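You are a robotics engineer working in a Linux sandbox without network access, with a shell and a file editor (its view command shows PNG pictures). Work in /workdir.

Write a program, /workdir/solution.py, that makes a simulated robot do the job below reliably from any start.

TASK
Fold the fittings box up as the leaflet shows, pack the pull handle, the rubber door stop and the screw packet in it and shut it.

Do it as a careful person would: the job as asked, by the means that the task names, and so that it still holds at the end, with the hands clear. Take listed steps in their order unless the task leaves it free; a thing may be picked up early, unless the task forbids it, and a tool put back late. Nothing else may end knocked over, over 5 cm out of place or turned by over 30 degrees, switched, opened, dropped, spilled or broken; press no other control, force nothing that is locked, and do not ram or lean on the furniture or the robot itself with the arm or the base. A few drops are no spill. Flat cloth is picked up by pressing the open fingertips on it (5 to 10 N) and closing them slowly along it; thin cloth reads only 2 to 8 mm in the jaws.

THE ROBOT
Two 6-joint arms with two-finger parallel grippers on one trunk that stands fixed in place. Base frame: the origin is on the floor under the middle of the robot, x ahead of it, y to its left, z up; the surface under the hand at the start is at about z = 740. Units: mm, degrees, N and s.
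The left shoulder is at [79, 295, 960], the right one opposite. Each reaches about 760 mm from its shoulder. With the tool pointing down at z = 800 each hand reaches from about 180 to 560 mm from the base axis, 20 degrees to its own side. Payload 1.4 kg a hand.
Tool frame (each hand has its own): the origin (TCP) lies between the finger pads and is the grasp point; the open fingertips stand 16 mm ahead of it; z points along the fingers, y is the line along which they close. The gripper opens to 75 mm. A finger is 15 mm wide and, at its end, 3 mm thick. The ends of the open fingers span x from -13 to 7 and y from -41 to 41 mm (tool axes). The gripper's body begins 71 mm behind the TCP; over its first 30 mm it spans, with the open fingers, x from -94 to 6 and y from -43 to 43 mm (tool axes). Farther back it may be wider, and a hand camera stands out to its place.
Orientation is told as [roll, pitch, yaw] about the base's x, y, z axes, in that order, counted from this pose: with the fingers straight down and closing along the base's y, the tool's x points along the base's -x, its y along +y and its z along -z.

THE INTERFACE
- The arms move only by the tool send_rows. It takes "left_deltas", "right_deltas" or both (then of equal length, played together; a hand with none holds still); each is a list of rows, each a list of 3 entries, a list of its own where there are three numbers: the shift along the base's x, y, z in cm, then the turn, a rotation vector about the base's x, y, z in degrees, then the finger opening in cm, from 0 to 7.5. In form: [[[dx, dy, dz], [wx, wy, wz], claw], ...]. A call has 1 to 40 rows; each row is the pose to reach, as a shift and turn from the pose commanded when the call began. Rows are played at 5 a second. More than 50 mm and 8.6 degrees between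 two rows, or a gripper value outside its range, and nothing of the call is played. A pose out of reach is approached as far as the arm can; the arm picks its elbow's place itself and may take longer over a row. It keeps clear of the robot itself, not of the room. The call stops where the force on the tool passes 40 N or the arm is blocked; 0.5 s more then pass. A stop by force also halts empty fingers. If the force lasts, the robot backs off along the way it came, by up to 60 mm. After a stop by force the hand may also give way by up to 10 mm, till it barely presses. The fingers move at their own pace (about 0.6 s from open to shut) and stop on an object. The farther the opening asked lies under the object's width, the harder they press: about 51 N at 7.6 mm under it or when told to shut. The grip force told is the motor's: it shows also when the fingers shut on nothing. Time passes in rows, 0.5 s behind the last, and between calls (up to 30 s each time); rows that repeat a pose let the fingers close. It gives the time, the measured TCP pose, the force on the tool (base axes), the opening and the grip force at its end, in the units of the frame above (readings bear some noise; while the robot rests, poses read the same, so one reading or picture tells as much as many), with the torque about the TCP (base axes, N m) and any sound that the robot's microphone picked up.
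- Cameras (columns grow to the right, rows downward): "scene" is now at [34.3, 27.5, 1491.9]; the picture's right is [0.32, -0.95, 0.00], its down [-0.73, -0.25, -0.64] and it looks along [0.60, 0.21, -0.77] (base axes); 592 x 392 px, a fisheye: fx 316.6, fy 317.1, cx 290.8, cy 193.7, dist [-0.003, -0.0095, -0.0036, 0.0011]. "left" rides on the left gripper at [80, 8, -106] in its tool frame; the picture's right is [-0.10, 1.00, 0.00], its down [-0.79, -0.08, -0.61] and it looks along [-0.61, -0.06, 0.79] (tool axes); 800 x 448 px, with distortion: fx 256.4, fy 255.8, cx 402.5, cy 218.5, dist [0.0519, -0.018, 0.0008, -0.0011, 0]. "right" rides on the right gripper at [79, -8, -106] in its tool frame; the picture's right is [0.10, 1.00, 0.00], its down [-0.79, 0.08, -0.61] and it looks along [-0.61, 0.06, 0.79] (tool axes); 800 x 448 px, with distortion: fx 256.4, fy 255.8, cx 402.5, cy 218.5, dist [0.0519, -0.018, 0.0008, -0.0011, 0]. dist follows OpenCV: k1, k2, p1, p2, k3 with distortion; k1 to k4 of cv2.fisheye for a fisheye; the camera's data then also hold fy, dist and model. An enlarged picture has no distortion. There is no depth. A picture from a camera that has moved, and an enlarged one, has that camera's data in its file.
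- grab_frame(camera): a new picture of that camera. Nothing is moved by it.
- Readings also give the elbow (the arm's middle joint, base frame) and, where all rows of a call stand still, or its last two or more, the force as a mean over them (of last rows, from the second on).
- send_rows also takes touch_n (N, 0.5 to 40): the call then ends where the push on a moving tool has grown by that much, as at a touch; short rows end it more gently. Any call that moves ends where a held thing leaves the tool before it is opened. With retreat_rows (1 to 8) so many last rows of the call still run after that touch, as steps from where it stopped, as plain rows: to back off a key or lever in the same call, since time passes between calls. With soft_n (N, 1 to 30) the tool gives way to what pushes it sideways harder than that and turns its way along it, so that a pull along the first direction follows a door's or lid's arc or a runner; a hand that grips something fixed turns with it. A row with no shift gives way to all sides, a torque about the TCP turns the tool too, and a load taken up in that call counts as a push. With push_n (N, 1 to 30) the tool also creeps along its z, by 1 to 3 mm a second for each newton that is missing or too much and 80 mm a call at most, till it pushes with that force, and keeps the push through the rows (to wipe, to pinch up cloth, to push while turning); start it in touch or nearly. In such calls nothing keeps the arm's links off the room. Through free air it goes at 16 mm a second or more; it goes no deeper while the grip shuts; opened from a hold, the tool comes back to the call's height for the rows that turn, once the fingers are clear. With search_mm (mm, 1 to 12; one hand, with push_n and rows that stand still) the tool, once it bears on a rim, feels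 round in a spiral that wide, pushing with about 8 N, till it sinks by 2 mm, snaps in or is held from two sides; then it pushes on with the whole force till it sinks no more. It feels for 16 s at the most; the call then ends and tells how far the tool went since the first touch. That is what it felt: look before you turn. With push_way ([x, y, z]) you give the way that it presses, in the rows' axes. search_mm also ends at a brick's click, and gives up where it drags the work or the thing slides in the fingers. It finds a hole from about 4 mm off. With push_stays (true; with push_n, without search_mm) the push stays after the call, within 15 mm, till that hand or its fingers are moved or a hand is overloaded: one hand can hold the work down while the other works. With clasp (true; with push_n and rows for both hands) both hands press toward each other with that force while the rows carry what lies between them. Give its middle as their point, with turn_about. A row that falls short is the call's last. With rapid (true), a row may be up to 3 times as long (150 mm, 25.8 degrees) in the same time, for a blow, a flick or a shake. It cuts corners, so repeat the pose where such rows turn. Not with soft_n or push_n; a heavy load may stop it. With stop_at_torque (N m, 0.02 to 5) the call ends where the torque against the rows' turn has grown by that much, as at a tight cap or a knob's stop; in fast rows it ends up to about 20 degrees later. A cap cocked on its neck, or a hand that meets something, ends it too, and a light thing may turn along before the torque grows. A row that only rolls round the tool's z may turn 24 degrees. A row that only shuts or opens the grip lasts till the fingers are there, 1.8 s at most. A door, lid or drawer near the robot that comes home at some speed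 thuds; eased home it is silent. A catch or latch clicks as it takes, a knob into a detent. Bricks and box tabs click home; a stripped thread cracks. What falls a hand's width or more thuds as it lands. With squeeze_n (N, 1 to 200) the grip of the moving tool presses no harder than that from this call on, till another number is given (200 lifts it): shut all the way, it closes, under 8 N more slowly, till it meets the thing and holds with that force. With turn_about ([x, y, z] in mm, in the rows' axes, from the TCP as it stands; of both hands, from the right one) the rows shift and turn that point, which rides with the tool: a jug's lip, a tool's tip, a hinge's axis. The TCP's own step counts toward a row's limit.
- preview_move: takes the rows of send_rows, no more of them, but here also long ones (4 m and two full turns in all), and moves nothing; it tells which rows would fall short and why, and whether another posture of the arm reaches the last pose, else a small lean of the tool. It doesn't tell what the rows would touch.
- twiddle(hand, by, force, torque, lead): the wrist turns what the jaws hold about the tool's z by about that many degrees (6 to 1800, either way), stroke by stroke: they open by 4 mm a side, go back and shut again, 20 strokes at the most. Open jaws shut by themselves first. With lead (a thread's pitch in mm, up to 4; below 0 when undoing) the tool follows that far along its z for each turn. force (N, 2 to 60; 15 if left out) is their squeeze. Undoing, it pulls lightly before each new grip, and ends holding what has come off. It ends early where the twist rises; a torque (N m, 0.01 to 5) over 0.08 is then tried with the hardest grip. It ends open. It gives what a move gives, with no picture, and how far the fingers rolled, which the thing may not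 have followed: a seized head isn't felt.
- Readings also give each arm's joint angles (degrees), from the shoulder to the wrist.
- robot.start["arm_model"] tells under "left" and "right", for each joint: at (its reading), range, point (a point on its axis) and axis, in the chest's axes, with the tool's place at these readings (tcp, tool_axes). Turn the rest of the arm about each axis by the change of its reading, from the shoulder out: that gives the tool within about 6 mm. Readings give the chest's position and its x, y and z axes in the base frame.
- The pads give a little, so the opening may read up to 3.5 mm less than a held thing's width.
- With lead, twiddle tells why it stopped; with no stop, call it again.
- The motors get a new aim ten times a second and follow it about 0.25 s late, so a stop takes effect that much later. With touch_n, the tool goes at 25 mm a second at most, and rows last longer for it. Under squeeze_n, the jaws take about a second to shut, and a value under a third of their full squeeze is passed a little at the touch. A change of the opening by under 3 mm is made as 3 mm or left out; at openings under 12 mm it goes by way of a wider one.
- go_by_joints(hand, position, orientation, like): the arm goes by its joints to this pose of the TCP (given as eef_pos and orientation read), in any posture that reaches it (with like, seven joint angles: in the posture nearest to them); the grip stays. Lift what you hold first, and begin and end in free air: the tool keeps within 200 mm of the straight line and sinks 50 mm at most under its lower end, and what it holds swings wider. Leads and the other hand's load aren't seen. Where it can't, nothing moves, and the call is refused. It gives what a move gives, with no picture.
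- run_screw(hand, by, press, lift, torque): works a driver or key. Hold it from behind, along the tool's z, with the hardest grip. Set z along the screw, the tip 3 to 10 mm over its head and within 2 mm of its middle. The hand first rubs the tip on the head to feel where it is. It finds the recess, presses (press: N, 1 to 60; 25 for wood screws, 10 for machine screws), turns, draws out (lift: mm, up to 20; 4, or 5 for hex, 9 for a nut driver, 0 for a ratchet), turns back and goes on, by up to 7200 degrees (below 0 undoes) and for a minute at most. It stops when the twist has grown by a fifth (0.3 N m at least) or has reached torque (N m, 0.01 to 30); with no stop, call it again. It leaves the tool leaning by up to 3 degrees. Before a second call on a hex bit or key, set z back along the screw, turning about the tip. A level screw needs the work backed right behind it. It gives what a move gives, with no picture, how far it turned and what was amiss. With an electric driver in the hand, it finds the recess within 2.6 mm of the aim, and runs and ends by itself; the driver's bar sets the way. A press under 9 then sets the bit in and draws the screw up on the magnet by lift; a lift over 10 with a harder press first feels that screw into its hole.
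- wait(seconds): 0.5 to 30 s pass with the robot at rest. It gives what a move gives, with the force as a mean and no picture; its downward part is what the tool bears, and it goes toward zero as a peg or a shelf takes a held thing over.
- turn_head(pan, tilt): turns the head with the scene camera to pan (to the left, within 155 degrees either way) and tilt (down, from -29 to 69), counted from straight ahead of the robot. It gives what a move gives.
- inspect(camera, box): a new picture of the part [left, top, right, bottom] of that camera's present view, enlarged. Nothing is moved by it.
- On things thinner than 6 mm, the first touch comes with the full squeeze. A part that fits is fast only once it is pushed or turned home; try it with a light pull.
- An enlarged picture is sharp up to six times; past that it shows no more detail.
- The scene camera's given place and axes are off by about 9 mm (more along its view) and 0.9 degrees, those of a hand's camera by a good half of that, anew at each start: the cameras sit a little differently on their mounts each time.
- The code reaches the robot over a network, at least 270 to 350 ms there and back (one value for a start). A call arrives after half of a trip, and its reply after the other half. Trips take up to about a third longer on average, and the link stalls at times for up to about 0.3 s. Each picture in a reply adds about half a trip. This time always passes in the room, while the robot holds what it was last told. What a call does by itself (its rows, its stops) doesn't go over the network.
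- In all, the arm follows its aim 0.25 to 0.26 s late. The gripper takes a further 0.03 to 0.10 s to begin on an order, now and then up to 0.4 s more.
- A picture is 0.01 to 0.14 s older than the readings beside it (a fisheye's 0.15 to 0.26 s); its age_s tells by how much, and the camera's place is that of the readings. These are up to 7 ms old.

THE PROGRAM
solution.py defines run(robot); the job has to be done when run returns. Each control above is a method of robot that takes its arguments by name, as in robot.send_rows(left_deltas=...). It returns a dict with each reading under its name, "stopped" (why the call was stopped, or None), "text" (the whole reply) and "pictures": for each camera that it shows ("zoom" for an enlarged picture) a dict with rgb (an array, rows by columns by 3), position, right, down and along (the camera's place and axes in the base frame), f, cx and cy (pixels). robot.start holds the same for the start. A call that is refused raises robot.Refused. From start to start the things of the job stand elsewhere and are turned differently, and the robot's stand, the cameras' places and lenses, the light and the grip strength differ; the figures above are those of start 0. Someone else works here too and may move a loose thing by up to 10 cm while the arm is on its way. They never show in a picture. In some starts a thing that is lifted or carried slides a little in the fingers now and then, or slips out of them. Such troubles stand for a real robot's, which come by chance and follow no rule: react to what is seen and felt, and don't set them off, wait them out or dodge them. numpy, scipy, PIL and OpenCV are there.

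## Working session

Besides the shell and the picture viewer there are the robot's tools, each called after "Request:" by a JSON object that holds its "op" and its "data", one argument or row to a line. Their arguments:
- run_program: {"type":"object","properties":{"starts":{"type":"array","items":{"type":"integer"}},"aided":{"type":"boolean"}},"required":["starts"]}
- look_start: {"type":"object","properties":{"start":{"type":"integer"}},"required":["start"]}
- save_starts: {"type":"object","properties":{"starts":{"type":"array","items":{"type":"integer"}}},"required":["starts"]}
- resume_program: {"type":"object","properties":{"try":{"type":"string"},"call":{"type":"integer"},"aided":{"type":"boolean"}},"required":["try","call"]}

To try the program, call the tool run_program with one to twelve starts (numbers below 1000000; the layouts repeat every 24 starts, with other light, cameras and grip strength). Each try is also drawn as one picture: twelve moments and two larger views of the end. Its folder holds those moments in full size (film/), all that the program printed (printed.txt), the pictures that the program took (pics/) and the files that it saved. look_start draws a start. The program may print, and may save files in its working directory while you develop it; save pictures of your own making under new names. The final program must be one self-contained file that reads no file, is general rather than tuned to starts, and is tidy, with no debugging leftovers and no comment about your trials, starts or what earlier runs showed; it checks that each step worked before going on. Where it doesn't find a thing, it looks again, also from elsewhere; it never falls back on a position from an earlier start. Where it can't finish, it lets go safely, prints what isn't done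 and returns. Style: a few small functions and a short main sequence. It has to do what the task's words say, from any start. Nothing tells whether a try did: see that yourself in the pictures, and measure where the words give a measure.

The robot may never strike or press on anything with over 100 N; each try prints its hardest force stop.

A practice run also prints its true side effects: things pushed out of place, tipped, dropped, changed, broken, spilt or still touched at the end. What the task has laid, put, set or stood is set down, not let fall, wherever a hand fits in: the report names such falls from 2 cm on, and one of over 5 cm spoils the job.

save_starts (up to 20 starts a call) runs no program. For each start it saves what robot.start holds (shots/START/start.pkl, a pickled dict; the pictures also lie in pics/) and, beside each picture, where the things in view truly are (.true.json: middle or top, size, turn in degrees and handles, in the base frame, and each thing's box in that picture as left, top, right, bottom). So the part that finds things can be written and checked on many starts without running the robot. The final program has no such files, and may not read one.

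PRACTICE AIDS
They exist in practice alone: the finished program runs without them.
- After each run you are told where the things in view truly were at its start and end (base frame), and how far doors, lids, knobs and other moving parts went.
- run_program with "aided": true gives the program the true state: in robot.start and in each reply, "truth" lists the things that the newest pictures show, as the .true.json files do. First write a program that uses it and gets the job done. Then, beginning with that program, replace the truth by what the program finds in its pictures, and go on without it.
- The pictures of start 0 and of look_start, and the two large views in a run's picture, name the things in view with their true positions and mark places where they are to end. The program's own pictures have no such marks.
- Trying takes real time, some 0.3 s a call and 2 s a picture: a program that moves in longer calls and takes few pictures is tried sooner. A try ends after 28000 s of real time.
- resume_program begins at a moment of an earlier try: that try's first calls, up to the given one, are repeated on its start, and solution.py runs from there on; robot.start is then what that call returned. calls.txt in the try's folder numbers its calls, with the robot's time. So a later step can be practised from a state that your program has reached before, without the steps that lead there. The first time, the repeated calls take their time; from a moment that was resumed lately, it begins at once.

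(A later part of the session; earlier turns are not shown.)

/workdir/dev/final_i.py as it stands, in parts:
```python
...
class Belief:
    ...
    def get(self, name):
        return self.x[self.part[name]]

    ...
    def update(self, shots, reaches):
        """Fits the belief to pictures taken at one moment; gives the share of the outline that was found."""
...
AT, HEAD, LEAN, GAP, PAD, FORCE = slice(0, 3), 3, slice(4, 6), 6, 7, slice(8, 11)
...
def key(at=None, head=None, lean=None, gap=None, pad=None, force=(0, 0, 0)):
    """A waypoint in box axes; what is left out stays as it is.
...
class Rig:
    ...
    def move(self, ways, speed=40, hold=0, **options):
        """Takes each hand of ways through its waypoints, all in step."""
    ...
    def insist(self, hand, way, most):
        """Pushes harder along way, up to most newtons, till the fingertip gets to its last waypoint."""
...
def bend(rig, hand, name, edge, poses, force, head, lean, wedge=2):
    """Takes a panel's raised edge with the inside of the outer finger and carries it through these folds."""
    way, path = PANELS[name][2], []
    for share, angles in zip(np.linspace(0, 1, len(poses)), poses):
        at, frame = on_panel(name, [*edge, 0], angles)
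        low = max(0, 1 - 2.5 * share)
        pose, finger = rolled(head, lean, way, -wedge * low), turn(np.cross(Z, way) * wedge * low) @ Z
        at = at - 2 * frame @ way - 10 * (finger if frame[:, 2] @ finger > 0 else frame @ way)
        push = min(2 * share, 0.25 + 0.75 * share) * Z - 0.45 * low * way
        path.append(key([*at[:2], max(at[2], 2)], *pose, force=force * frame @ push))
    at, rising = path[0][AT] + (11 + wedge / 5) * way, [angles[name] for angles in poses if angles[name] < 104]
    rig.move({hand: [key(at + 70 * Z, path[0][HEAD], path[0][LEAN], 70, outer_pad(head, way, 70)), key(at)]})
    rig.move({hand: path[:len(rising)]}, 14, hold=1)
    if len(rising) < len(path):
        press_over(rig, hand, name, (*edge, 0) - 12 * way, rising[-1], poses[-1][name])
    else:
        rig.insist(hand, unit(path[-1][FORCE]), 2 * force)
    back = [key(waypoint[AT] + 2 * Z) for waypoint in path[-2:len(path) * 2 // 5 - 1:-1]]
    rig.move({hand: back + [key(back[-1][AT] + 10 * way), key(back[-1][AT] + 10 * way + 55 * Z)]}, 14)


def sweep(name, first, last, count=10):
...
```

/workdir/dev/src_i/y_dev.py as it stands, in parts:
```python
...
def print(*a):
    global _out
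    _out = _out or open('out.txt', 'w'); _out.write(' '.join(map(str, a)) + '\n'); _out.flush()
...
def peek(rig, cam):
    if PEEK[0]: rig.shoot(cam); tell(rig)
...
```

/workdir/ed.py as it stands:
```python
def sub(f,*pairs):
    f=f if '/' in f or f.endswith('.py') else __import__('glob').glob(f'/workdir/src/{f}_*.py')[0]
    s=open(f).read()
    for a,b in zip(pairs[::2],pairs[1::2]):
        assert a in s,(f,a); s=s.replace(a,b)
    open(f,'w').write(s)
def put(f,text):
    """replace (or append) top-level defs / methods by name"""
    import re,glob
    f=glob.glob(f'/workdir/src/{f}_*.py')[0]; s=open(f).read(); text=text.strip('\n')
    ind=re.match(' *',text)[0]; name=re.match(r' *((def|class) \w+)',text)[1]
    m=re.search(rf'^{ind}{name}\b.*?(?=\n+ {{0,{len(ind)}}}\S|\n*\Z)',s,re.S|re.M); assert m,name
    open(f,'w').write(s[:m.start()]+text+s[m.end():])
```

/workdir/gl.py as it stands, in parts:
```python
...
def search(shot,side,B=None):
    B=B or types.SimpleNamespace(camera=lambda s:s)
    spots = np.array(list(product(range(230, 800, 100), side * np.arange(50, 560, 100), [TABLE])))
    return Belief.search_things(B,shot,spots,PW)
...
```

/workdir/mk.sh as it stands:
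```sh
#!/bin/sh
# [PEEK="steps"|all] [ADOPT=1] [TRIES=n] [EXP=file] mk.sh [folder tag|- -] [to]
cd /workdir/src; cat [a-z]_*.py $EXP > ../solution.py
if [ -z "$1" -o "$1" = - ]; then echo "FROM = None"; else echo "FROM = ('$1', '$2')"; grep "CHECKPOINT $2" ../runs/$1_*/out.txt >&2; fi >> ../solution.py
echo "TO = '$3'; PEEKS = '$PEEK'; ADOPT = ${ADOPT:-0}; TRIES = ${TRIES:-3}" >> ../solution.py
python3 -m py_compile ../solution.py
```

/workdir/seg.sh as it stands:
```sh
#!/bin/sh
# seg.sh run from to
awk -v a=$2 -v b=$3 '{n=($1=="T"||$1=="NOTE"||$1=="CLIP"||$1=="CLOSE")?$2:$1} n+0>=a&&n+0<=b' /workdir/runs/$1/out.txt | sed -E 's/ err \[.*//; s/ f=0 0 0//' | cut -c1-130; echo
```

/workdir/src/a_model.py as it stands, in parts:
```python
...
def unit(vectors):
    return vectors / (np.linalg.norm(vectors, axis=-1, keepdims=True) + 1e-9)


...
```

```bash
cd /workdir; sed -n 106,171p src/f_fold.py; cat > fs2.py <<'E'
import glob,re
for f in sorted(glob.glob('runs/129*/out.txt')+glob.glob('runs/13[14]*/out.txt')):
    S={}; o=[]
    for l in open(f):
        if l.startswith('   T'): S.update({a:int(b) for a,b in re.findall(r'(\w+)=(-?\d+)',l.split('|')[0])})
        if l.startswith('CHECKPOINT') and l.split()[1] in('fold_sides','fold_back_ears','fold_front_ears'): o.append((S.get('ns'),S.get('fs')))
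    print(f.split('/')[1],*o)
E
python3 fs2.py; ./seg.sh 134_start346 38 134
```

```text
def fold_sides(rig):
    front, back = rig.hands()
    for name, u, lean in (("far side", 150.5, 20), ("near side", -150.5, 5)):
        hold(rig, back, (-15, 55), -38, edge=u)
        fold_panel(rig, front, name, (u, -50), 270, (0, lean), peak=147, force=7, least=70)


def swing_ear(rig, hand, name, lever):
    """Swings a standing ear in with the outer finger, tip first and rising, so that it does not dig in."""
    parent, crease, way, _ = PANELS[name]
    (u, v), path = np.sign(crease), []
    for angle in np.linspace(min(rig.angle(name) - 28, -38), 112, 8):
        at, frame = on_panel(name, np.array([u * (112 + max(0, angle) / 25), crease[1], -5]) + lever * way,
                             {parent: 74 if angle > 0 else 90, name: angle})
        lean = np.interp(angle, (-40, 0), (0, 14)) * frame[0, 2], -36 * v
        path.append(key(at, 180 - 90 * v, lean, force=0.7 * frame[:, 2]))
    at, head = path[0][AT], path[0][HEAD]
    rig.move({hand: [key(at + 75 * Z, head, path[0][LEAN], 72, outer_pad(head, u * X, 72)), key(at)]})
    rig.move({hand: path}, 16, hold=1)
    peek(rig, hand)
    rig.move({hand: [key(path[4][AT]), key(path[3][AT] + 12 * way + 10 * Z), key(path[3][AT] + 12 * way + 65 * Z)]}, 25)


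def pinch_ear(rig, hand, name, width):
    """Straddles a side wall, which doubles its ear back, and squeezes the two together."""
    u, v = np.sign(PANELS[name][1])
    away, over = np.array([u * 110, v * 128, 24]), np.array([u * 99, v * 52, 24])
    rig.move({hand: [key(away + 55 * Z, 180 - 90 * v, (0, -25 * v), 60, 0), key(away)]})
    rig.move({hand: [key(over)]}, 16)
    rig.move({hand: [key(over - u * (width / 2 - 4) * X, gap=width)]}, hold=3, squeeze_n=200)
    peek(rig, hand)
    rig.move({hand: [key(over, gap=50), key(over + 28 * v * Y), key(over + 28 * v * Y + 55 * Z)]}, 25)


def fold_ears(rig, hand, end, width, least):
    for name in (f"near {end} ear", f"far {end} ear"):
        look(rig, any_fold(PANELS[name][0]), any_fold(name))
        for lever, share in ((43, 1), (37, 0.8), (46, 0.6)):
            if rig.angle(name) >= least:
                break
            if rig.angle(name) < 55:
                swing_ear(rig, hand, name, lever)
            pinch_ear(rig, hand, name, width * share)
            make_way(rig, hand)
            rig.belief.set_folds({name: 90})
            look(rig, any_fold(PANELS[name][0]), any_fold(name))
        if rig.angle(name) < least:
            raise Failed(f"the {name} does not stay in")


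def fold_back_ears(rig):
    front, back = rig.hands()
    hold(rig, front, (-15, -28), 30, 14)
    fold_ears(rig, back, "back", width=12, least=85)


def fold_front_ears(rig):
    """These ears are left to spring out a little, so that they lie against the front wall when it comes up."""
    front, back = rig.hands()
    hold(rig, back, (-15, 55), -38, 14)
    fold_ears(rig, front, "front", width=31, least=64)


FRONT = ("front", "top", "inner")
129_start299 (78, 73) (74, 71) (72, 68)
129_start302 (78, 78) (74, 78) (74, 72)
129_start304 (82, 79) (76, 76) (76, 73)
129_start309 (74, 77) (72, 74) (69, 70)
129_start313 (77, 75) (72, 72) (72, 70)
129_start315 (72, 76) (69, 74) (67, 71)
129_start316 (81, 80) (74, 76) (74, 74)
129_start324 (78, 71) (74, 69) (74, 67)
129_start325 (79, 73) (74, 71) (72, 68)
129_start326 (78, 79) (74, 78) (74, 74)
129_start327 (77, 76) (73, 73) (71, 71)
129_start328 (82, 81) (76, 77) (76, 73)
131_start331 (73, 81) (70, 79) (68, 74)
131_start333 (75, 81) (73, 78) (70, 75)
131_start337 (77, 78) (73, 76) (73, 72)
134_start346 (77, 79) (74, 76) (74, 72)
38 l at=34 -92 93 o=188 0 0 d=1 3 0 F=0 1 2 g=0
38 r at=-48 136 93 o=188 0 0 d=2 1 1 F=0 0 3 g=0
39 l at=-103 -441 250 o=188 0 0 d=0 -1 2 F=2 -2 3 g=0
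39 r at=-236 489 250 o=188 0 0 d=-2 1 -1 F=2 2 2 g=0
   T 40 x=406 y=94 yaw=1 | saw  fit 1.00
41 r at=-15 55 13 o=180 0 -38 d=-4 -1 -1 F=0 -1 -2 g=0
42 r at=-15 55 3 o=180 0 -38 d=-4 3 -4 f=0 0 -22 F=5 -2 -25 g=0
   T 43  | saw  fit 0.99
44 l at=94 -50 13 o=270 -2 20 d=-3 1 0 F=1 0 -2 g=64
45 l at=94 -50 3 o=270 -2 20 d=-8 -2 -9 f=-4 0 -23 F=-1 0 -24 g=52
46 l at=98 -50 3 o=274 23 21 d=-5 -2 -5 f=-2 0 -18 F=-7 -1 -11 g=41
47 l at=98 -50 3 o=279 45 22 d=-5 -2 -5 f=0 0 -14 F=1 1 -17 g=40
48 l at=94 -50 48 o=270 0 20 d=2 0 1 F=8 1 0 g=64
49 l at=159 -50 2 o=270 -2 20 d=-2 -2 -1 F=0 0 -2 g=70
50 l at=102 -50 39 o=270 0 20 d=-9 -3 -7 f=-5 0 0 F=-9 0 2 g=70
51 l at=80 -50 32 o=270 0 20 d=4 -3 -2 f=-3 0 -2 F=-9 -1 2 g=70
52 l at=73 -50 25 o=270 0 20 d=7 -2 2 f=-2 0 -3 F=-7 0 0 g=70
53 l at=71 -50 23 o=270 0 20 d=2 -2 -2 f=-2 0 -4 F=-2 1 -4 g=70
54 l at=133 -50 90 o=270 0 20 d=2 1 2 F=0 0 2 g=70
55 l at=0 -205 115 o=270 0 0 d=-1 1 -1 F=-4 -1 0 g=70
   T 56 fs=69 | saw fs=68 fit 0.95
57 l at=159 -50 2 o=270 -2 20 d=-7 -1 -4 F=2 2 -4 g=70
58 l at=100 -50 38 o=270 0 20 d=-18 -3 -6 f=-5 0 0 F=-7 -1 2 g=70
59 l at=73 -50 25 o=270 0 20 d=5 -2 4 f=-1 0 -2 F=-7 -1 -2 g=70
60 l at=70 -50 20 o=270 0 20 d=5 -2 2 f=-1 0 -3 F=-2 0 -6 g=70
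61 l at=70 -50 20 o=270 0 20 d=4 -2 2 f=-2 0 -3 F=-1 2 -6 g=70
62 l at=70 -50 20 o=270 0 20 d=4 -2 2 f=-2 0 -4 F=-2 1 -6 g=70
63 l at=70 -50 20 o=270 0 20 d=3 -2 1 f=-2 0 -4 F=-3 1 -7 g=70
64 l at=131 -50 91 o=270 0 20 d=2 0 1 F=-1 -1 2 g=70
65 l at=0 -205 115 o=270 0 0 d=-1 1 0 F=-3 -2 0 g=70
   T 66 fs=79 | saw fs=78 fit 0.95
67 l at=-94 -50 13 o=270 2 5 d=-3 1 0 F=-1 1 -2 g=64
68 l at=-94 -50 3 o=270 2 5 d=-1 -2 -3 f=4 0 -23 F=4 -1 -25 g=53
69 l at=-98 -50 3 o=269 -24 5 d=-4 -3 -4 f=2 0 -18 F=6 1 -17 g=45
70 l at=-98 -50 3 o=268 -47 6 d=-5 -3 -3 f=0 0 -14 F=6 1 -12 g=42
71 l at=-94 -50 48 o=270 0 5 d=-3 -1 -1 F=-3 -2 1 g=64
72 l at=-159 -50 2 o=270 2 5 d=-3 -1 1 F=-1 1 -2 g=70
73 l at=-102 -50 39 o=270 0 5 d=6 4 -3 f=5 0 0 F=7 2 2 g=71
74 l at=-84 -50 34 o=270 0 5 d=0 4 -1 f=3 0 -2 F=7 2 -2 g=71
75 l at=-74 -50 27 o=270 0 5 d=-2 3 0 f=3 0 -3 F=5 0 -4 g=71
76 l at=-71 -50 23 o=270 0 5 d=-3 3 2 f=2 0 -3 F=8 0 -5 g=71
77 l at=-71 -50 23 o=270 0 5 d=-3 3 2 f=2 0 -4 F=7 0 -7 g=71
78 l at=-71 -50 23 o=270 0 5 d=-2 3 1 f=3 0 -4 F=8 2 -8 g=71
79 l at=-133 -50 90 o=270 0 5 d=0 1 0 F=0 -1 3 g=70
80 l at=0 -205 115 o=270 0 0 d=1 0 1 F=5 0 1 g=70
   T 81 ns=77 | saw ns=76 fit 0.99
82 r at=0 335 115 o=181 0 0 d=1 1 3 F=-1 1 2 g=0
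83 l at=-15 -28 13 o=180 0 30 d=-4 1 1 F=0 1 -3 g=0
84 l at=-15 -28 3 o=180 0 30 d=-6 -3 -5 f=0 0 -14 F=3 -1 -12 g=0
   T 85  | saw  fit 0.99
   T 86  | saw ns=76 nbe=-2 fit 1.00
87 r at=-133 103 12 o=90 1 -36 d=-2 0 -1 F=-1 0 -2 g=72
88 r at=-65 63 28 o=90 -5 -36 d=-1 -2 1 f=0 -1 0 F=4 -4 -1 g=72
89 r at=-92 127 81 o=90 -5 -36 d=1 0 2 F=1 0 2 g=72
90 r at=-110 128 24 o=90 0 -25 d=-2 0 0 F=0 0 0 g=60
91 r at=-99 52 24 o=90 0 -25 d=-2 3 -1 F=4 -3 -2 g=60
92 r at=-97 52 24 o=90 0 -25 d=-5 2 -1 F=3 -3 -2 g=12
93 r at=-99 80 79 o=90 0 -25 d=1 0 1 F=0 1 2 g=50
94 r at=0 335 115 o=90 0 0 d=1 1 -2 F=5 -1 1 g=50
   T 95 ns=74 nbe=88 | saw ns=72 nbe=84(88) fit 0.95
96 r at=-110 128 24 o=90 0 -25 d=-2 -1 -1 F=-2 -1 -2 g=60
97 r at=-99 52 24 o=90 0 -25 d=0 0 -1 F=2 -4 0 g=60
98 r at=-98 52 24 o=90 0 -25 d=-4 1 0 F=4 -3 -2 g=8
99 r at=-99 80 79 o=90 0 -25 d=2 0 1 F=1 0 3 g=50
100 r at=0 335 115 o=90 0 0 d=0 2 1 F=4 0 1 g=50
   T 101 nbe=95 | saw ns=74 nbe=92 fit 0.96
   T 102  | saw fs=78 fbe=2 fit 0.95
103 r at=133 103 12 o=90 -1 -36 d=-2 -1 -1 F=-1 0 -2 g=72
104 r at=65 63 28 o=90 5 -36 d=0 -1 1 f=0 -1 0 F=-5 2 1 g=72
105 r at=92 127 81 o=90 5 -36 d=2 -1 2 F=1 0 3 g=72
106 r at=110 128 24 o=90 0 -25 d=-1 2 -4 F=-1 1 -2 g=60
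107 r at=99 52 24 o=90 0 -25 d=1 2 -1 F=7 -5 0 g=60
108 r at=97 52 24 o=90 0 -25 d=1 1 0 F=-5 2 2 g=12
109 r at=99 80 79 o=90 0 -25 d=3 0 4 F=0 1 3 g=50
110 r at=0 335 115 o=90 0 0 d=1 1 0 F=-4 1 0 g=50
   T 111 fs=76 fbe=90 | saw fs=76 fbe=88 fit 0.95
112 l at=0 -205 115 o=180 0 0 d=1 1 0 F=5 -1 1 g=0
113 r at=-15 55 13 o=180 0 -38 d=-2 -1 -2 F=0 -1 -2 g=0
114 r at=-15 55 3 o=180 0 -38 d=-3 2 -3 f=0 0 -14 F=5 -3 -18 g=0
   T 115  | saw  fit 0.99
   T 116  | saw ns=74 nfe=0 fit 0.99
117 l at=-133 -103 12 o=270 1 36 d=-3 1 0 F=0 0 -2 g=72
118 l at=-65 -63 28 o=270 -5 36 d=0 1 1 f=0 1 0 F=3 1 -1 g=72
119 l at=-92 -127 81 o=270 -5 36 d=1 -2 -1 F=0 -1 3 g=72
120 l at=-110 -128 24 o=270 0 25 d=-4 0 -1 F=1 1 -2 g=60
121 l at=-99 -52 24 o=270 0 25 d=-2 -2 0 F=3 3 -2 g=60
122 l at=-88 -52 24 o=270 0 25 d=-7 -1 0 F=4 2 -3 g=31
123 l at=-99 -80 79 o=270 0 25 d=1 1 1 F=0 -1 3 g=50
124 l at=0 -205 115 o=270 0 0 d=1 1 1 F=5 0 0 g=50
   T 125 nfe=75 x=408 | saw ns=70 nfe=78 fit 0.95
   T 126  | saw fs=76 ffe=-2 fit 0.94
127 l at=133 -103 12 o=270 -1 36 d=-1 -1 1 F=1 -1 -2 g=72
128 l at=65 -63 28 o=270 5 36 d=-3 0 0 f=0 1 0 F=-3 1 1 g=72
129 l at=92 -127 81 o=270 5 36 d=2 0 1 F=0 -1 3 g=72
130 l at=110 -128 24 o=270 0 25 d=-3 1 0 F=0 0 -2 g=60
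131 l at=99 -52 24 o=270 0 25 d=2 -3 1 F=4 2 -1 g=60
132 l at=88 -52 24 o=270 0 25 d=5 -1 2 F=-6 0 1 g=31
133 l at=99 -80 79 o=270 0 25 d=2 -1 2 F=0 -1 1 g=50
134 l at=0 -205 115 o=270 0 0 d=-2 0 -1 F=-4 -1 0 g=50
```

```bash
cd /workdir; cat > fs3.py <<'E'
import glob,re,numpy as np
R=[]
for f in sorted(glob.glob('runs/129*/out.txt')+glob.glob('runs/13[14]*/out.txt')+glob.glob('runs/121*/out.txt')):
    P=[]; S={}
    for l in open(f):
        if l.startswith('CHECKPOINT fold_sides'): break
        m=re.search(r'at=(-?\d+) -50 (\d+) o=270 0 (20|5) d=(\S+) \S+ (\S+) f=(\S+) \S+ (\S+)',l)
        if m and int(m[2])>10 and int(m[2])<37: P.append((int(m[2]),round(np.hypot(int(m[6]),int(m[7])))))
        if l.startswith('   T'):
            S.update({a:int(b) for a,b in re.findall(r'(\w+)=(-?\d+)',l.split('|')[0])})
            m=re.search(r'saw (fs|ns)=(\d+)',l)
            if m and P: R.append((sum(z<=24 for z,_ in P),P[-1][1],S[m[1]],int(m[2]),m[1])); P=[]
import collections
D=collections.defaultdict(list)
for n,F,a,s,k in R: D[min(n,7)].append(a)
for n in sorted(D): print(n,sorted(D[n]))
print(np.percentile([s-a for n,F,a,s,k in R],[0,10,50,90,100]))
E
python3 fs3.py; grep -n "fold_panel(\|bend(" src/*.py; grep -n "def insist" -A14 src/c_rig.py
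```

```text
1 [6, 69, 69, 72, 72, 72, 72, 73, 74, 74]
2 [71, 73, 73, 74, 75, 75, 75, 77, 77, 77, 78]
3 [73, 75, 76, 76, 76, 77, 77, 77, 77, 78, 78, 78, 78]
4 [75, 77, 78, 78, 78, 79, 79, 79]
5 [79, 79, 80, 80, 80, 80, 80, 81]
6 [81, 81, 81, 81]
7 [78, 81, 82, 82, 83]
[-3. -2. -1.  1.  1.]
src/f_fold.py:56:def bend(rig, hand, name, edge, poses, force, head, lean, wedge=2):
src/f_fold.py:91:def fold_panel(rig, hand, name, edge, head, lean, peak, force, least, curled=False):
src/f_fold.py:100:            bend(rig, hand, name, edge, sweep(name, 10, peak + more, 11), force, head, lean)
src/f_fold.py:112:        fold_panel(rig, front, name, (u, -50), 270, (0, lean), peak=147, force=7, least=70)
src/f_fold.py:180:    bend(rig, hand, "inner", (-20, -178), between(FRONT, (0, 5, 5), (45, 10, 15), (84, 14, 18)), 1.5, 180, (10, 0), 35)
src/f_fold.py:359:        fold_panel(rig, back, name, (u, 229), 90, (0, -20), peak=168, force=8, least=84)
src/f_fold.py:360:    fold_panel(rig, back, "flap", (-15, 310), 180, (0, -10), peak=101, force=3, least=48, curled=True)
195:    def insist(self, hand, way, most):
196-        """Pushes harder along way, up to most newtons, till the fingertip gets to its last waypoint."""
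197-        for _ in range(4):
198-            goal, force = self.last[hand][AT], self.last[hand][FORCE]
199-            short = (goal - self.where(hand)) @ way
200-            if short < 3 or force @ way >= most:
201-                break
202-            self.move({hand: [key(goal, force=force + way * np.clip(short / 3, 1, 3))]}, 16)
203-
204-    def shoot(self, name, middle=None, half=None):
205-        """A picture and what is known of the arms with it; the scene's may be enlarged round a spot on the table."""
206-        if middle is None:
207-            shot = self.robot.grab_frame(camera=name)["pictures"][name]
208-        else:
209-            corners = [[middle[0] + a, middle[1] + b, TABLE] for a in (-half, 0, half) for b in (-half, 0, half)]
```

```bash
cd /workdir; cat > fs4.py <<'E'
import glob,re,numpy as np,collections
R=[]
for f in sorted(glob.glob('runs/129*/out.txt')+glob.glob('runs/13[14]*/out.txt')):
    P=[]; S={}
    for l in open(f):
        m=re.search(r'at=(-?\d+) (\d+) (\d+) o=90 0 -20 d=(\S+) \S+ (\S+) f=(\S+) (\S+) (\S+)',l)
        if m: P.append(round(np.linalg.norm([int(m[k]) for k in (6,7,8)])))
        if l.startswith('   T'):
            S.update({a:int(b) for a,b in re.findall(r'(\w+)=(-?\d+)',l.split('|')[0])})
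            m=re.search(r'saw (fw|nw)=(\d+)',l)
            if m and P: R.append((S[m[1]],P)); P=[]
for r in sorted(R): print(r)
E
python3 fs4.py; sed -n 346,362p src/f_fold.py
```

```text
(87, [0, 5, 4, 4, 4, 4, 0])
(88, [0, 5, 4, 4, 4, 4, 0])
(88, [0, 5, 4, 5, 5, 5, 5, 0])
(89, [0, 0, 5, 4, 5, 4, 6, 5, 0])
(89, [0, 5, 4])
(89, [0, 5, 4, 4, 4, 4, 0])
(89, [0, 5, 4, 5, 6, 6, 5, 0])
(89, [0, 5, 7, 6, 4, 4, 0])
(90, [0, 5, 4, 5, 5, 5, 5, 0])
(90, [0, 5, 4, 5, 5, 5, 5, 0])
(90, [0, 5, 4, 5, 5, 5, 5, 0])
(90, [0, 5, 4, 5, 5, 5, 5, 0])
(90, [0, 5, 4, 5, 5, 5, 5, 0])
(90, [0, 5, 4, 5, 6, 5, 5, 0])
(90, [0, 5, 4, 6, 6, 5, 5, 0])
(91, [0, 0, 5, 4, 5, 4, 4, 0])
(91, [0, 0, 5, 4, 5, 5, 6, 6, 5, 0])
(91, [0, 5, 4, 5, 4, 5, 5, 0])
(91, [0, 5, 4, 5, 4, 5, 5, 0])
(91, [0, 5, 4, 5, 5, 4, 4, 0])
(91, [0, 5, 4, 5, 5, 4, 5, 0])
(91, [0, 5, 4, 5, 5, 5, 5, 0])
(91, [0, 5, 5, 4, 4, 3, 0])
(92, [0, 0, 5, 4, 5, 5, 6, 6, 6, 0])
(92, [0, 0, 5, 4, 6, 6, 6, 6, 5, 0])
(92, [0, 5, 5, 5, 4, 3, 0])
(93, [0, 0, 5, 4, 5, 5, 6, 6, 5, 0])
(93, [0, 5, 4, 4, 3, 3, 0])
(93, [0, 5, 4, 5, 4, 5, 4, 0])
(94, [0, 5, 4, 4, 3, 2, 0])
def hold_on_back(rig, hand, edge=0):
    """Rocks the box onto its back wall, whose fold stays as it is, and pins the lid to the table."""
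    place_box(rig, edge)
    if hand not in rig.pinning():
        rock(rig, hand, "back", 141, 22)
        look(rig, sweep("base", 10, 56, 24))


def fold_wings_and_flap(rig):
    """The flap is only half folded: its spring against the front wall is what keeps the lid shut."""
    front, back = rig.hands()
    for name, u in (("far wing", 138), ("near wing", -138)):
        hold_on_back(rig, front, u)
        fold_panel(rig, back, name, (u, 229), 90, (0, -20), peak=168, force=8, least=84)
    fold_panel(rig, back, "flap", (-15, 310), 180, (0, -10), peak=101, force=3, least=48, curled=True)
    make_way(rig, front)
    look(rig, OPEN)
```

```bash
cd /workdir; python3 - <<'E'
from ed import *
sub('f','def bend(rig, hand, name, edge, poses, force, head, lean, wedge=2):\n    """Takes a panel\'s raised edge with the inside of the outer finger and carries it through these folds."""',
 'def bend(rig, hand, name, edge, poses, force, head, lean, wedge=2):\n    """Takes a panel\'s raised edge with the inside of the outer finger and carries it through these folds.\n\n    The sides are held down for a while, which makes them spring back less."""',
 '''        rig.insist(hand, unit(path[-1][FORCE]), 2 * force)
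    peek(rig, hand)
    back =''','''        rig.insist(hand, unit(path[-1][FORCE]), 2 * force)
    if name.endswith(" side"):
        rig.move({hand: [key(force=force * unit(rig.last[hand][FORCE]))]}, hold=30)
    peek(rig, hand)
    back =''')
E
TRIES=3 ./mk.sh - - fold_front; grep -n "def unit" -A3 src/a_model.py
```

```text
34:def unit(vectors):
35-    return vectors / (np.linalg.norm(vectors, axis=-1, keepdims=True) + 1e-9)
36-
37-
```

Request:
{"op": "run_program", "data": {
  "starts": [346,315,324,309,299,310],
  "aided": true
}}

```text
start 346: the program ran to its end; ended at 460 s after 160 calls; force stops 0; side effects: none; picture: runs/139_start346/film.png
truly, at the start (base frame, mm): fittings box middle [383.0, -77.0, 741.0], turned -162.0 degrees; pull handle middle [435.0, 369.0, 750.0], turned -20.0 degrees; fittings box inside top [384.0, -78.0, 743.0], turned -162.0 degrees; rubber door stop middle [229.0, 414.0, 750.0], turned 108.0 degrees; screw packet middle [755.0, -298.0, 750.0], turned 87.0 degrees; fittings box inner wall middle [336.0, 73.0, 741.0], turned to -0.0 degrees (shut 90.0, open 0.0); fittings box right side middle [263.0, -115.0, 741.0], turned to 0.0 degrees (shut 90.0, open 0.0); fittings box wall top middle [344.0, 46.0, 741.0], turned to -0.0 degrees (shut 90.0, open 0.0); fittings box right back ear middle [294.0, -211.0, 741.0], turned to 0.0 degrees (shut 90.0, open 0.0); fittings box front wall middle [352.0, 20.0, 741.0], turned to -0.0 degrees (shut 90.0, open 0.0); fittings box back wall middle [414.0, -173.0, 741.0], turned to -0.0 degrees (shut 90.0, open 0.0); fittings box left front ear middle [472.0, 59.0, 741.0], turned to -0.0 degrees (shut 90.0, open 0.0); fittings box right front ear middle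 [232.0, -17.0, 741.0], turned to -0.0 degrees (shut 90.0, open 0.0); fittings box right lid wing middle [334.0, -303.0, 741.0], turned to 0.0 degrees (shut 90.0, open 0.0); fittings box lid middle [443.0, -265.0, 741.0], turned to 0.0 degrees (shut 90.0, open 0.0); fittings box left side middle [503.0, -38.0, 741.0], turned to 0.0 degrees (shut 90.0, open 0.0)
truly, at the end (base frame, mm): fittings box middle [409.0, 97.0, 742.0], turned -177.0 degrees; pull handle middle [435.0, 369.0, 750.0], turned -20.0 degrees; fittings box inside top [409.0, 95.0, 743.0], turned -177.0 degrees; rubber door stop middle [229.0, 414.0, 750.0], turned 108.0 degrees; screw packet middle [755.0, -298.0, 750.0], turned 87.0 degrees; fittings box lid flap middle [422.0, -191.0, 742.0], turned to 0.0 degrees (shut 90.0, open 0.0); fittings box wall top middle [406.0, 171.0, 791.0], turned to 89.0 degrees (shut 90.0, open 0.0); fittings box front wall middle [405.0, 174.0, 766.0], turned to 89.4 degrees (shut 90.0, open 0.0); fittings box inner wall middle [406.0, 167.0, 767.0], turned to 90.2 degrees (shut 90.0, open 0.0); fittings box left front ear middle [478.0, 174.0, 766.0], turned to 89.6 degrees (shut 90.0, open 0.0); fittings box right front ear middle [333.0, 167.0, 766.0], turned to 89.6 degrees (shut 90.0, open 0.0); fittings box lid middle [418.0, -100.0, 742.0], turned to -0.0 degrees (shut 90.0, open 0.0); fittings box left lid wing middle [533.0, -98.0, 742.0], turned to 0.0 degrees (shut 90.0, open 0.0); fittings box right lid wing middle [302.0, -108.0, 742.0], turned to 0.0 degrees (shut 90.0, open 0.0); electric cross screwdriver middle [484.0, 520.0, 899.0], turned -90.0 degrees; tool block middle [485.0, 520.0, 775.0], turned -90.0 degrees
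truly, parts that move: fittings box inner wall turns from 90 (shut) to 0 (open) degrees: -0 at the start, -0 to 104 on the way, 90.2 at the end; fittings box right side turns from 90 (shut) to 0 (open) degrees: 0 at the start, 0 to 140.4 on the way, 89.2 at the end; fittings box wall top turns from 90 (shut) to 0 (open) degrees: -0 at the start, -0.1 to 98.1 on the way, 89 at the end; fittings box right back ear turns from 90 (shut) to 0 (open) degrees: 0 at the start, -12.3 to 163.9 on the way, 88.2 at the end; fittings box front wall turns from 90 (shut) to 0 (open) degrees: -0 at the start, -0.1 to 90.5 on the way, 89.4 at the end; fittings box back wall turns from 90 (shut) to 0 (open) degrees: -0 at the start, -0 to 0.8 on the way, 0 at the end; fittings box left front ear turns from 90 (shut) to 0 (open) degrees: -0 at the start, -13.3 to 139 on the way, 89.6 at the end; fittings box right front ear turns from 90 (shut) to 0 (open) degrees: -0 at the start, -12.3 to 138.8 on the way, 89.6 at the end

start 315: the program ran to its end; ended at 576 s after 196 calls; force stops 0; side effects: none; picture: runs/139_start315/film.png
truly, at the start (base frame, mm): fittings box middle [422.0, -105.0, 741.0], turned -169.0 degrees; pull handle middle [515.0, 173.0, 750.0], turned -90.0 degrees; fittings box inside top [422.0, -107.0, 743.0], turned -169.0 degrees; rubber door stop middle [348.0, 220.0, 750.0], turned -158.0 degrees; screw packet middle [745.0, -393.0, 750.0], turned 98.0 degrees; fittings box inner wall middle [391.0, 49.0, 741.0], turned to 0.0 degrees (shut 90.0, open 0.0); fittings box wall top middle [396.0, 22.0, 741.0], turned to -0.0 degrees (shut 90.0, open 0.0); fittings box front wall middle [402.0, -6.0, 741.0], turned to -0.0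 degrees (shut 90.0, open 0.0); fittings box right front ear middle [278.0, -29.0, 741.0], turned to -0.0 degrees (shut 90.0, open 0.0); fittings box right side middle [298.0, -130.0, 741.0], turned to 0.0 degrees (shut 90.0, open 0.0); fittings box right back ear middle [318.0, -228.0, 741.0], turned to 0.0 degrees (shut 90.0, open 0.0); fittings box left front ear middle [525.0, 20.0, 741.0], turned to -0.0 degrees (shut 90.0, open 0.0); fittings box back wall middle [442.0, -204.0, 741.0], turned to -0.0 degrees (shut 90.0, open 0.0); fittings box right lid wing middle [348.0, -324.0, 741.0], turned to 0.0 degrees (shut 90.0, open 0.0); fittings box lid middle [461.0, -298.0, 741.0], turned to 0.0 degrees (shut 90.0, open 0.0); fittings box left side middle [545.0, -80.0, 741.0], turned to 0.0 degrees (shut 90.0, open 0.0)
truly, at the end (base frame, mm): fittings box middle [391.0, 94.0, 742.0], turned -176.0 degrees; pull handle middle [514.0, 292.0, 750.0], turned 0.0 degrees; fittings box inside top [392.0, 92.0, 743.0], turned -176.0 degrees; rubber door stop middle [377.0, 361.0, 750.0], turned -142.0 degrees; screw packet middle [745.0, -393.0, 750.0], turned 98.0 degrees; fittings box lid flap middle [411.0, -195.0, 742.0], turned to 0.0 degrees (shut 90.0, open 0.0); fittings box wall top middle [386.0, 167.0, 791.0], turned to 88.8 degrees (shut 90.0, open 0.0); fittings box front wall middle [386.0, 170.0, 766.0], turned to 89.4 degrees (shut 90.0, open 0.0); fittings box inner wall middle [387.0, 163.0, 767.0], turned to 90.4 degrees (shut 90.0, open 0.0); fittings box right front ear middle [314.0, 162.0, 766.0], turned to 89.6 degrees (shut 90.0, open 0.0); fittings box left front ear middle [459.0, 172.0, 766.0], turned to 89.6 degrees (shut 90.0, open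 0.0); fittings box lid middle [405.0, -103.0, 742.0], turned to -0.0 degrees (shut 90.0, open 0.0); hanger screw middle [470.0, 453.0, 762.0], turned 0.0 degrees; fittings box left lid wing middle [520.0, -98.0, 742.0], turned to 0.0 degrees (shut 90.0, open 0.0); fittings box right lid wing middle [290.0, -114.0, 742.0], turned to 0.1 degrees (shut 90.0, open 0.0); hanger screw middle [470.0, 478.0, 762.0], turned 0.0 degrees
truly, parts that move: fittings box inner wall turns from 90 (shut) to 0 (open) degrees: 0 at the start, -0.1 to 103.9 on the way, 90.4 at the end; fittings box wall top turns from 90 (shut) to 0 (open) degrees: -0 at the start, -0 to 97.5 on the way, 88.8 at the end; fittings box front wall turns from 90 (shut) to 0 (open) degrees: -0 at the start, -0.1 to 90.5 on the way, 89.4 at the end; fittings box right front ear turns from 90 (shut) to 0 (open) degrees: -0 at the start, -11.2 to 140.8 on the way, 89.6 at the end; fittings box right side turns from 90 (shut) to 0 (open) degrees: 0 at the start, 0 to 139.9 on the way, 89.5 at the end; fittings box right back ear turns from 90 (shut) to 0 (open) degrees: 0 at the start, -11.2 to 162.8 on the way, 88 at the end; fittings box left front ear turns from 90 (shut) to 0 (open) degrees: -0 at the start, -2.2 to 140.5 on the way, 89.6 at the end; fittings box back wall turns from 90 (shut) to 0 (open) degrees: -0 at the start, -0 to 2.1 on the way, 0 at the end

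start 324: the program ran to its end; ended at 516 s after 185 calls; force stops 0; side effects: none; picture: runs/139_start324/film.png
truly, at the start (base frame, mm): fittings box middle [447.0, -42.0, 741.0], turned 2.0 degrees; pull handle middle [635.0, 328.0, 750.0], turned 116.0 degrees; fittings box inside top [447.0, -41.0, 743.0], turned 2.0 degrees; rubber door stop middle [421.0, 350.0, 750.0], turned -3.0 degrees; screw packet middle [433.0, -299.0, 750.0], turned 149.0 degrees; fittings box left side middle [321.0, -47.0, 741.0], turned to 0.0 degrees (shut 90.0, open 0.0); fittings box left front ear middle [325.0, -149.0, 741.0], turned to -0.0 degrees (shut 90.0, open 0.0); hanger screw middle [420.0, 503.0, 762.0], turned 0.0 degrees; hanger screw middle [420.0, 528.0, 762.0], turned 0.0 degrees; hanger screw middle [420.0, 553.0, 762.0], turned 0.0 degrees; hanger screw middle [420.0, 578.0, 762.0], turned 0.0 degrees; screw block middle [420.0, 540.0, 750.0], turned -90.0 degrees; electric cross screwdriver middle [534.0, 520.0, 899.0], turned -90.0 degrees; fittings box left back ear middle [317.0, 54.0, 741.0], turned to 0.0 degrees (shut 90.0, open 0.0); hub cap middle [350.0, 655.0, 745.0], turned 0.0 degrees; way bar (green end pushed in: it drives in; red: o middle [529.0, 520.0, 848.0], slid to 5.0 (shut -5.0, open 5.0)
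truly, at the end (base frame, mm): fittings box middle [394.0, -98.0, 742.0], turned -3.0 degrees; pull handle middle [635.0, 328.0, 750.0], turned 116.0 degrees; fittings box inside top [394.0, -96.0, 743.0], turned -3.0 degrees; rubber door stop middle [421.0, 350.0, 750.0], turned -3.0 degrees; screw packet middle [492.0, -315.0, 750.0], turned 179.0 degrees; fittings box lid flap middle [408.0, 190.0, 742.0], turned to 0.0 degrees (shut 90.0, open 0.0); fittings box wall top middle [391.0, -172.0, 791.0], turned to 89.1 degrees (shut 90.0, open 0.0); fittings box front wall middle [391.0, -175.0, 766.0], turned to 89.4 degrees (shut 90.0, open 0.0); fittings box inner wall middle [391.0, -168.0, 767.0], turned to 90.1 degrees (shut 90.0, open 0.0); fittings box right front ear middle [463.0, -175.0, 766.0], turned to 89.6 degrees (shut 90.0, open 0.0); fittings box lid middle [404.0, 99.0, 741.0], turned to -0.0 degrees (shut 90.0, open 0.0); fittings box right lid wing middle [519.0, 97.0, 742.0], turned to 0.0 degrees (shut 90.0, open 0.0); fittings box left lid wing middle [288.0, 108.0, 742.0], turned to 0.0 degrees (shut 90.0, open 0.0); fittings box left side middle [293.0, -93.0, 766.0], turned to 89.2 degrees (shut 90.0, open 0.0); fittings box right side middle [496.0, -103.0, 766.0], turned to 89.2 degrees (shut 90.0, open 0.0); fittings box back wall middle [399.0, 3.0, 742.0], turned to 0.0 degrees (shut 90.0, open 0.0)
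truly, parts that move: fittings box left side turns from 90 (shut) to 0 (open) degrees: 0 at the start, 0 to 139.9 on the way, 89.2 at the end; fittings box left front ear turns from 90 (shut) to 0 (open) degrees: -0 at the start, -11.2 to 139.2 on the way, 89.6 at the end; fittings box left back ear turns from 90 (shut) to 0 (open) degrees: 0 at the start, -11.2 to 164.8 on the way, 88.7 at the end; way bar (green end pushed in: it drives in; red: o slides from -5 (shut) to 5 (open) mm: 5 at the start, 5 to 5 on the way, 5 at the end; electric cross screwdriver shaft turns from 0 (shut) to 360 (open) degrees: -0 at the start, -0 to -0 on the way, -0 at the end; fittings box left lid wing turns from 90 (shut) to 0 (open) degrees: 0 at the start, 0 to 0.1 on the way, 0 at the end; fittings box lid flap turns from 90 (shut) to 0 (open) degrees: 0 at the start, 0 to 0 on the way, 0 at the end; fittings box inner wall turns from 90 (shut) to 0 (open) degrees: -0 at the start, -0.1 to 106.8 on the way, 90.1 at the end

start 309: the program ran to its end; ended at 503 s after 176 calls; force stops 0; side effects: none; picture: runs/139_start309/film.png
truly, at the start (base frame, mm): fittings box middle [351.0, 10.0, 741.0], turned -163.0 degrees; pull handle middle [398.0, 366.0, 750.0], turned -40.0 degrees; fittings box inside top [351.0, 9.0, 743.0], turned -163.0 degrees; rubber door stop middle [573.0, 356.0, 750.0], turned 89.0 degrees; screw packet middle [567.0, -317.0, 750.0], turned -9.0 degrees; electric cross screwdriver middle [434.0, 520.0, 899.0], turned -90.0 degrees; way bar (green end pushed in: it drives in; red: o middle [429.0, 520.0, 848.0], slid to 5.0 (shut -5.0, open 5.0); hanger screw middle [320.0, 578.0, 762.0], turned 0.0 degrees; hanger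 screw middle [320.0, 553.0, 762.0], turned 0.0 degrees; hanger screw middle [320.0, 528.0, 762.0], turned 0.0 degrees; hanger screw middle [320.0, 503.0, 762.0], turned 0.0 degrees; screw block middle [320.0, 540.0, 750.0], turned -90.0 degrees; fittings box back wall middle [380.0, -87.0, 741.0], turned to -0.0 degrees (shut 90.0, open 0.0); hub cap middle [250.0, 655.0, 745.0], turned 0.0 degrees; fittings box right back ear middle [259.0, -122.0, 741.0], turned to 0.0 degrees (shut 90.0, open 0.0); electric cross screwdriver shaft middle [435.0, 520.0, 795.0], turned to -0.0 degrees (shut 0.0, open 360.0)
truly, at the end (base frame, mm): fittings box middle [395.0, 108.0, 742.0], turned -176.0 degrees; pull handle middle [398.0, 366.0, 750.0], turned -40.0 degrees; fittings box inside top [395.0, 106.0, 743.0], turned -176.0 degrees; rubber door stop middle [573.0, 356.0, 750.0], turned 89.0 degrees; screw packet middle [567.0, -317.0, 750.0], turned -9.0 degrees; fittings box lid flap middle [413.0, -180.0, 742.0], turned to 0.0 degrees (shut 90.0, open 0.0); fittings box wall top middle [391.0, 181.0, 791.0], turned to 88.3 degrees (shut 90.0, open 0.0); fittings box front wall middle [391.0, 185.0, 766.0], turned to 89.4 degrees (shut 90.0, open 0.0); fittings box inner wall middle [391.0, 178.0, 767.0], turned to 90.9 degrees (shut 90.0, open 0.0); fittings box left front ear middle [463.0, 186.0, 766.0], turned to 89.6 degrees (shut 90.0, open 0.0); fittings box right front ear middle [318.0, 177.0, 766.0], turned to 89.6 degrees (shut 90.0, open 0.0); fittings box lid middle [408.0, -89.0, 742.0], turned to -0.0 degrees (shut 90.0, open 0.0); electric cross screwdriver middle [434.0, 520.0, 899.0], turned -90.0 degrees; fittings box left lid wing middle [523.0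, -85.0, 742.0], turned to 0.0 degrees (shut 90.0, open 0.0); fittings box right lid wing middle [292.0, -99.0, 742.0], turned to 0.0 degrees (shut 90.0, open 0.0); tool block middle [435.0, 520.0, 775.0], turned -90.0 degrees
truly, parts that move: way bar (green end pushed in: it drives in; red: o slides from -5 (shut) to 5 (open) mm: 5 at the start, 5 to 5 on the way, 5 at the end; fittings box back wall turns from 90 (shut) to 0 (open) degrees: -0 at the start, -0 to 1.6 on the way, 0 at the end; fittings box right back ear turns from 90 (shut) to 0 (open) degrees: 0 at the start, -10.5 to 167.3 on the way, 93.6 at the end; electric cross screwdriver shaft turns from 0 (shut) to 360 (open) degrees: -0 at the start, -0 to -0 on the way, -0 at the end; fittings box right lid wing turns from 90 (shut) to 0 (open) degrees: 0 at the start, 0 to 0 on the way, 0 at the end; fittings box inner wall turns from 90 (shut) to 0 (open) degrees: -0 at the start, -0 to 107.6 on the way, 90.9 at the end; fittings box wall top turns from 90 (shut) to 0 (open) degrees: -0 at the start, -0 to 98.1 on the way, 88.3 at the end; fittings box lid flap turns from 90 (shut) to 0 (open) degrees: 0 at the start, 0 to 0 on the way, 0 at the end

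start 299: the program ran to its end; ended at 535 s after 186 calls; force stops 0; side effects: none; picture: runs/139_start299/film.png
truly, at the start (base frame, mm): fittings box middle [296.0, 37.0, 741.0], turned 13.0 degrees; pull handle middle [593.0, 356.0, 750.0], turned -10.0 degrees; fittings box inside top [296.0, 38.0, 743.0], turned 13.0 degrees; rubber door stop middle [417.0, 352.0, 750.0], turned -99.0 degrees; screw packet middle [410.0, -292.0, 750.0], turned 19.0 degrees; fittings box front wall middle [319.0, -62.0, 741.0], turned to -0.0 degrees (shut 90.0, open 0.0); fittings box wall top middle [326.0, -89.0, 741.0], turned to -0.0 degrees (shut 90.0, open 0.0); fittings box left front ear middle [197.0, -92.0, 741.0], turned to -0.0 degrees (shut 90.0, open 0.0); fittings box inner wall middle [332.0, -116.0, 741.0], turned to -0.0 degrees (shut 90.0, open 0.0); fittings box left side middle [173.0, 8.0, 741.0], turned to 0.0 degrees (shut 90.0, open 0.0); fittings box right lid wing middle [363.0, 258.0, 741.0], turned to 0.0 degrees (shut 90.0, open 0.0); fittings box lid middle [251.0, 229.0, 741.0], turned to 0.0 degrees (shut 90.0, open 0.0); fittings box lid flap middle [230.0, 318.0, 741.0], turned to 0.0 degrees (shut 90.0, open 0.0); fittings box back wall middle [273.0, 135.0, 741.0], turned to -0.0 degrees (shut 90.0, open 0.0); fittings box right back ear middle [396.0, 164.0, 741.0], turned to 0.0 degrees (shut 90.0, open 0.0); electric cross screwdriver middle [434.0, 520.0, 899.0], turned -90.0 degrees
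truly, at the end (base frame, mm): fittings box middle [397.0, -88.0, 742.0], turned -1.0 degrees; pull handle middle [593.0, 356.0, 750.0], turned -10.0 degrees; fittings box inside top [397.0, -86.0, 743.0], turned -1.0 degrees; rubber door stop middle [417.0, 352.0, 750.0], turned -99.0 degrees; screw packet middle [435.0, -342.0, 750.0], turned 0.0 degrees; fittings box lid flap middle [403.0, 201.0, 742.0], turned to 0.0 degrees (shut 90.0, open 0.0); fittings box wall top middle [395.0, -161.0, 791.0], turned to 88.6 degrees (shut 90.0, open 0.0); fittings box front wall middle [395.0, -164.0, 766.0], turned to 89.4 degrees (shut 90.0, open 0.0); fittings box inner wall middle [395.0, -157.0, 767.0], turned to 90.6 degrees (shut 90.0, open 0.0); fittings box right front ear middle [468.0, -163.0, 766.0], turned to 89.6 degrees (shut 90.0, open 0.0); fittings box lid middle [401.0, 110.0, 741.0], turned to 0.1 degrees (shut 90.0, open 0.0); fittings box right lid wing middle [517.0, 110.0, 742.0], turned to 0.0 degrees (shut 90.0, open 0.0); fittings box left lid wing middle [286.0, 115.0, 742.0], turned to 0.1 degrees (shut 90.0, open 0.0); fittings box right side middle [499.0, -90.0, 766.0], turned to 89.1 degrees (shut 90.0, open 0.0); fittings box left side middle [295.0, -85.0, 766.0], turned to 89.1 degrees (shut 90.0, open 0.0); fittings box back wall middle [399.0, 14.0, 742.0], turned to -0.1 degrees (shut 90.0, open 0.0)
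truly, parts that move: fittings box front wall turns from 90 (shut) to 0 (open) degrees: -0 at the start, -0.1 to 90.6 on the way, 89.4 at the end; fittings box wall top turns from 90 (shut) to 0 (open) degrees: -0 at the start, -0 to 98 on the way, 88.6 at the end; fittings box left front ear turns from 90 (shut) to 0 (open) degrees: -0 at the start, -9 to 142.5 on the way, 89.6 at the end; fittings box inner wall turns from 90 (shut) to 0 (open) degrees: -0 at the start, -0 to 110.3 on the way, 90.6 at the end; fittings box left side turns from 90 (shut) to 0 (open) degrees: 0 at the start, 0 to 138.9 on the way, 89.1 at the end; fittings box right lid wing turns from 90 (shut) to 0 (open) degrees: 0 at the start, 0 to 0.1 on the way, 0 at the end; fittings box lid turns from 90 (shut) to 0 (open) degrees: 0 at the start, -0.1 to 0.1 on the way, 0.1 at the end; fittings box lid flap turns from 90 (shut) to 0 (open) degrees: 0 at the start, 0 to 0 on the way, 0 at the end

start 310: the program ran to its end; ended at 525 s after 186 calls; force stops 0; side effects: none; picture: runs/139_start310/film.png
truly, at the start (base frame, mm): fittings box middle [349.0, -89.0, 741.0], turned 0.0 degrees; pull handle middle [471.0, 269.0, 750.0], turned -55.0 degrees; fittings box inside top [349.0, -87.0, 743.0], turned 0.0 degrees; rubber door stop middle [320.0, 283.0, 750.0], turned 121.0 degrees; screw packet middle [300.0, -382.0, 750.0], turned 68.0 degrees; fittings box front wall middle [350.0, -190.0, 741.0], turned to -0.0 degrees (shut 90.0, open 0.0); fittings box lid middle [348.0, 108.0, 741.0], turned to 0.0 degrees (shut 90.0, open 0.0); fittings box wall top middle [350.0, -218.0, 741.0], turned to -0.0 degrees (shut 90.0, open 0.0); fittings box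 inner wall middle [350.0, -246.0, 741.0], turned to -0.0 degrees (shut 90.0, open 0.0); fittings box left lid wing middle [232.0, 111.0, 741.0], turned to 0.0 degrees (shut 90.0, open 0.0); fittings box lid flap middle [347.0, 200.0, 741.0], turned to 0.0 degrees (shut 90.0, open 0.0); fittings box back wall middle [349.0, 12.0, 741.0], turned to -0.0 degrees (shut 90.0, open 0.0); fittings box right front ear middle [476.0, -191.0, 741.0], turned to -0.0 degrees (shut 90.0, open 0.0); fittings box left front ear middle [224.0, -192.0, 741.0], turned to -0.0 degrees (shut 90.0, open 0.0); fittings box left back ear middle [223.0, 11.0, 741.0], turned to 0.0 degrees (shut 90.0, open 0.0); fittings box right lid wing middle [464.0, 112.0, 741.0], turned to 0.0 degrees (shut 90.0, open 0.0)
truly, at the end (base frame, mm): fittings box middle [396.0, -96.0, 742.0], turned -2.0 degrees; pull handle middle [496.0, 278.0, 750.0], turned 0.0 degrees; fittings box inside top [396.0, -95.0, 743.0], turned -2.0 degrees; rubber door stop middle [320.0, 283.0, 750.0], turned 121.0 degrees; screw packet middle [300.0, -382.0, 750.0], turned 68.0 degrees; fittings box lid flap middle [406.0, 192.0, 742.0], turned to 0.0 degrees (shut 90.0, open 0.0); fittings box wall top middle [394.0, -170.0, 791.0], turned to 88.1 degrees (shut 90.0, open 0.0); fittings box front wall middle [394.0, -173.0, 766.0], turned to 89.4 degrees (shut 90.0, open 0.0); fittings box inner wall middle [394.0, -166.0, 767.0], turned to 91.1 degrees (shut 90.0, open 0.0); fittings box left front ear middle [321.0, -167.0, 766.0], turned to 89.6 degrees (shut 90.0, open 0.0); fittings box right front ear middle [466.0, -172.0, 766.0], turned to 89.6 degrees (shut 90.0, open 0.0); fittings box lid middle [403.0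, 101.0, 741.0], turned to -0.0 degrees (shut 90.0, open 0.0); fittings box right lid wing middle [519.0, 100.0, 742.0], turned to 0.0 degrees (shut 90.0, open 0.0); fittings box left lid wing middle [288.0, 108.0, 742.0], turned to 0.0 degrees (shut 90.0, open 0.0); fittings box left side middle [295.0, -93.0, 766.0], turned to 89.2 degrees (shut 90.0, open 0.0); tool block middle [435.0, 470.0, 775.0], turned -90.0 degrees
truly, parts that move: fittings box front wall turns from 90 (shut) to 0 (open) degrees: -0 at the start, -0.1 to 90.6 on the way, 89.4 at the end; fittings box lid turns from 90 (shut) to 0 (open) degrees: 0 at the start, 0 to 0 on the way, -0 at the end; fittings box wall top turns from 90 (shut) to 0 (open) degrees: -0 at the start, -0.1 to 98 on the way, 88.1 at the end; fittings box inner wall turns from 90 (shut) to 0 (open) degrees: -0 at the start, -0 to 106.2 on the way, 91.1 at the end; fittings box left lid wing turns from 90 (shut) to 0 (open) degrees: 0 at the start, 0 to 0 on the way, 0 at the end; fittings box lid flap turns from 90 (shut) to 0 (open) degrees: 0 at the start, 0 to 0 on the way, 0 at the end; fittings box back wall turns from 90 (shut) to 0 (open) degrees: -0 at the start, -0 to 1 on the way, 0 at the end; fittings box right front ear turns from 90 (shut) to 0 (open) degrees: -0 at the start, -3 to 136.6 on the way, 89.6 at the end
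```

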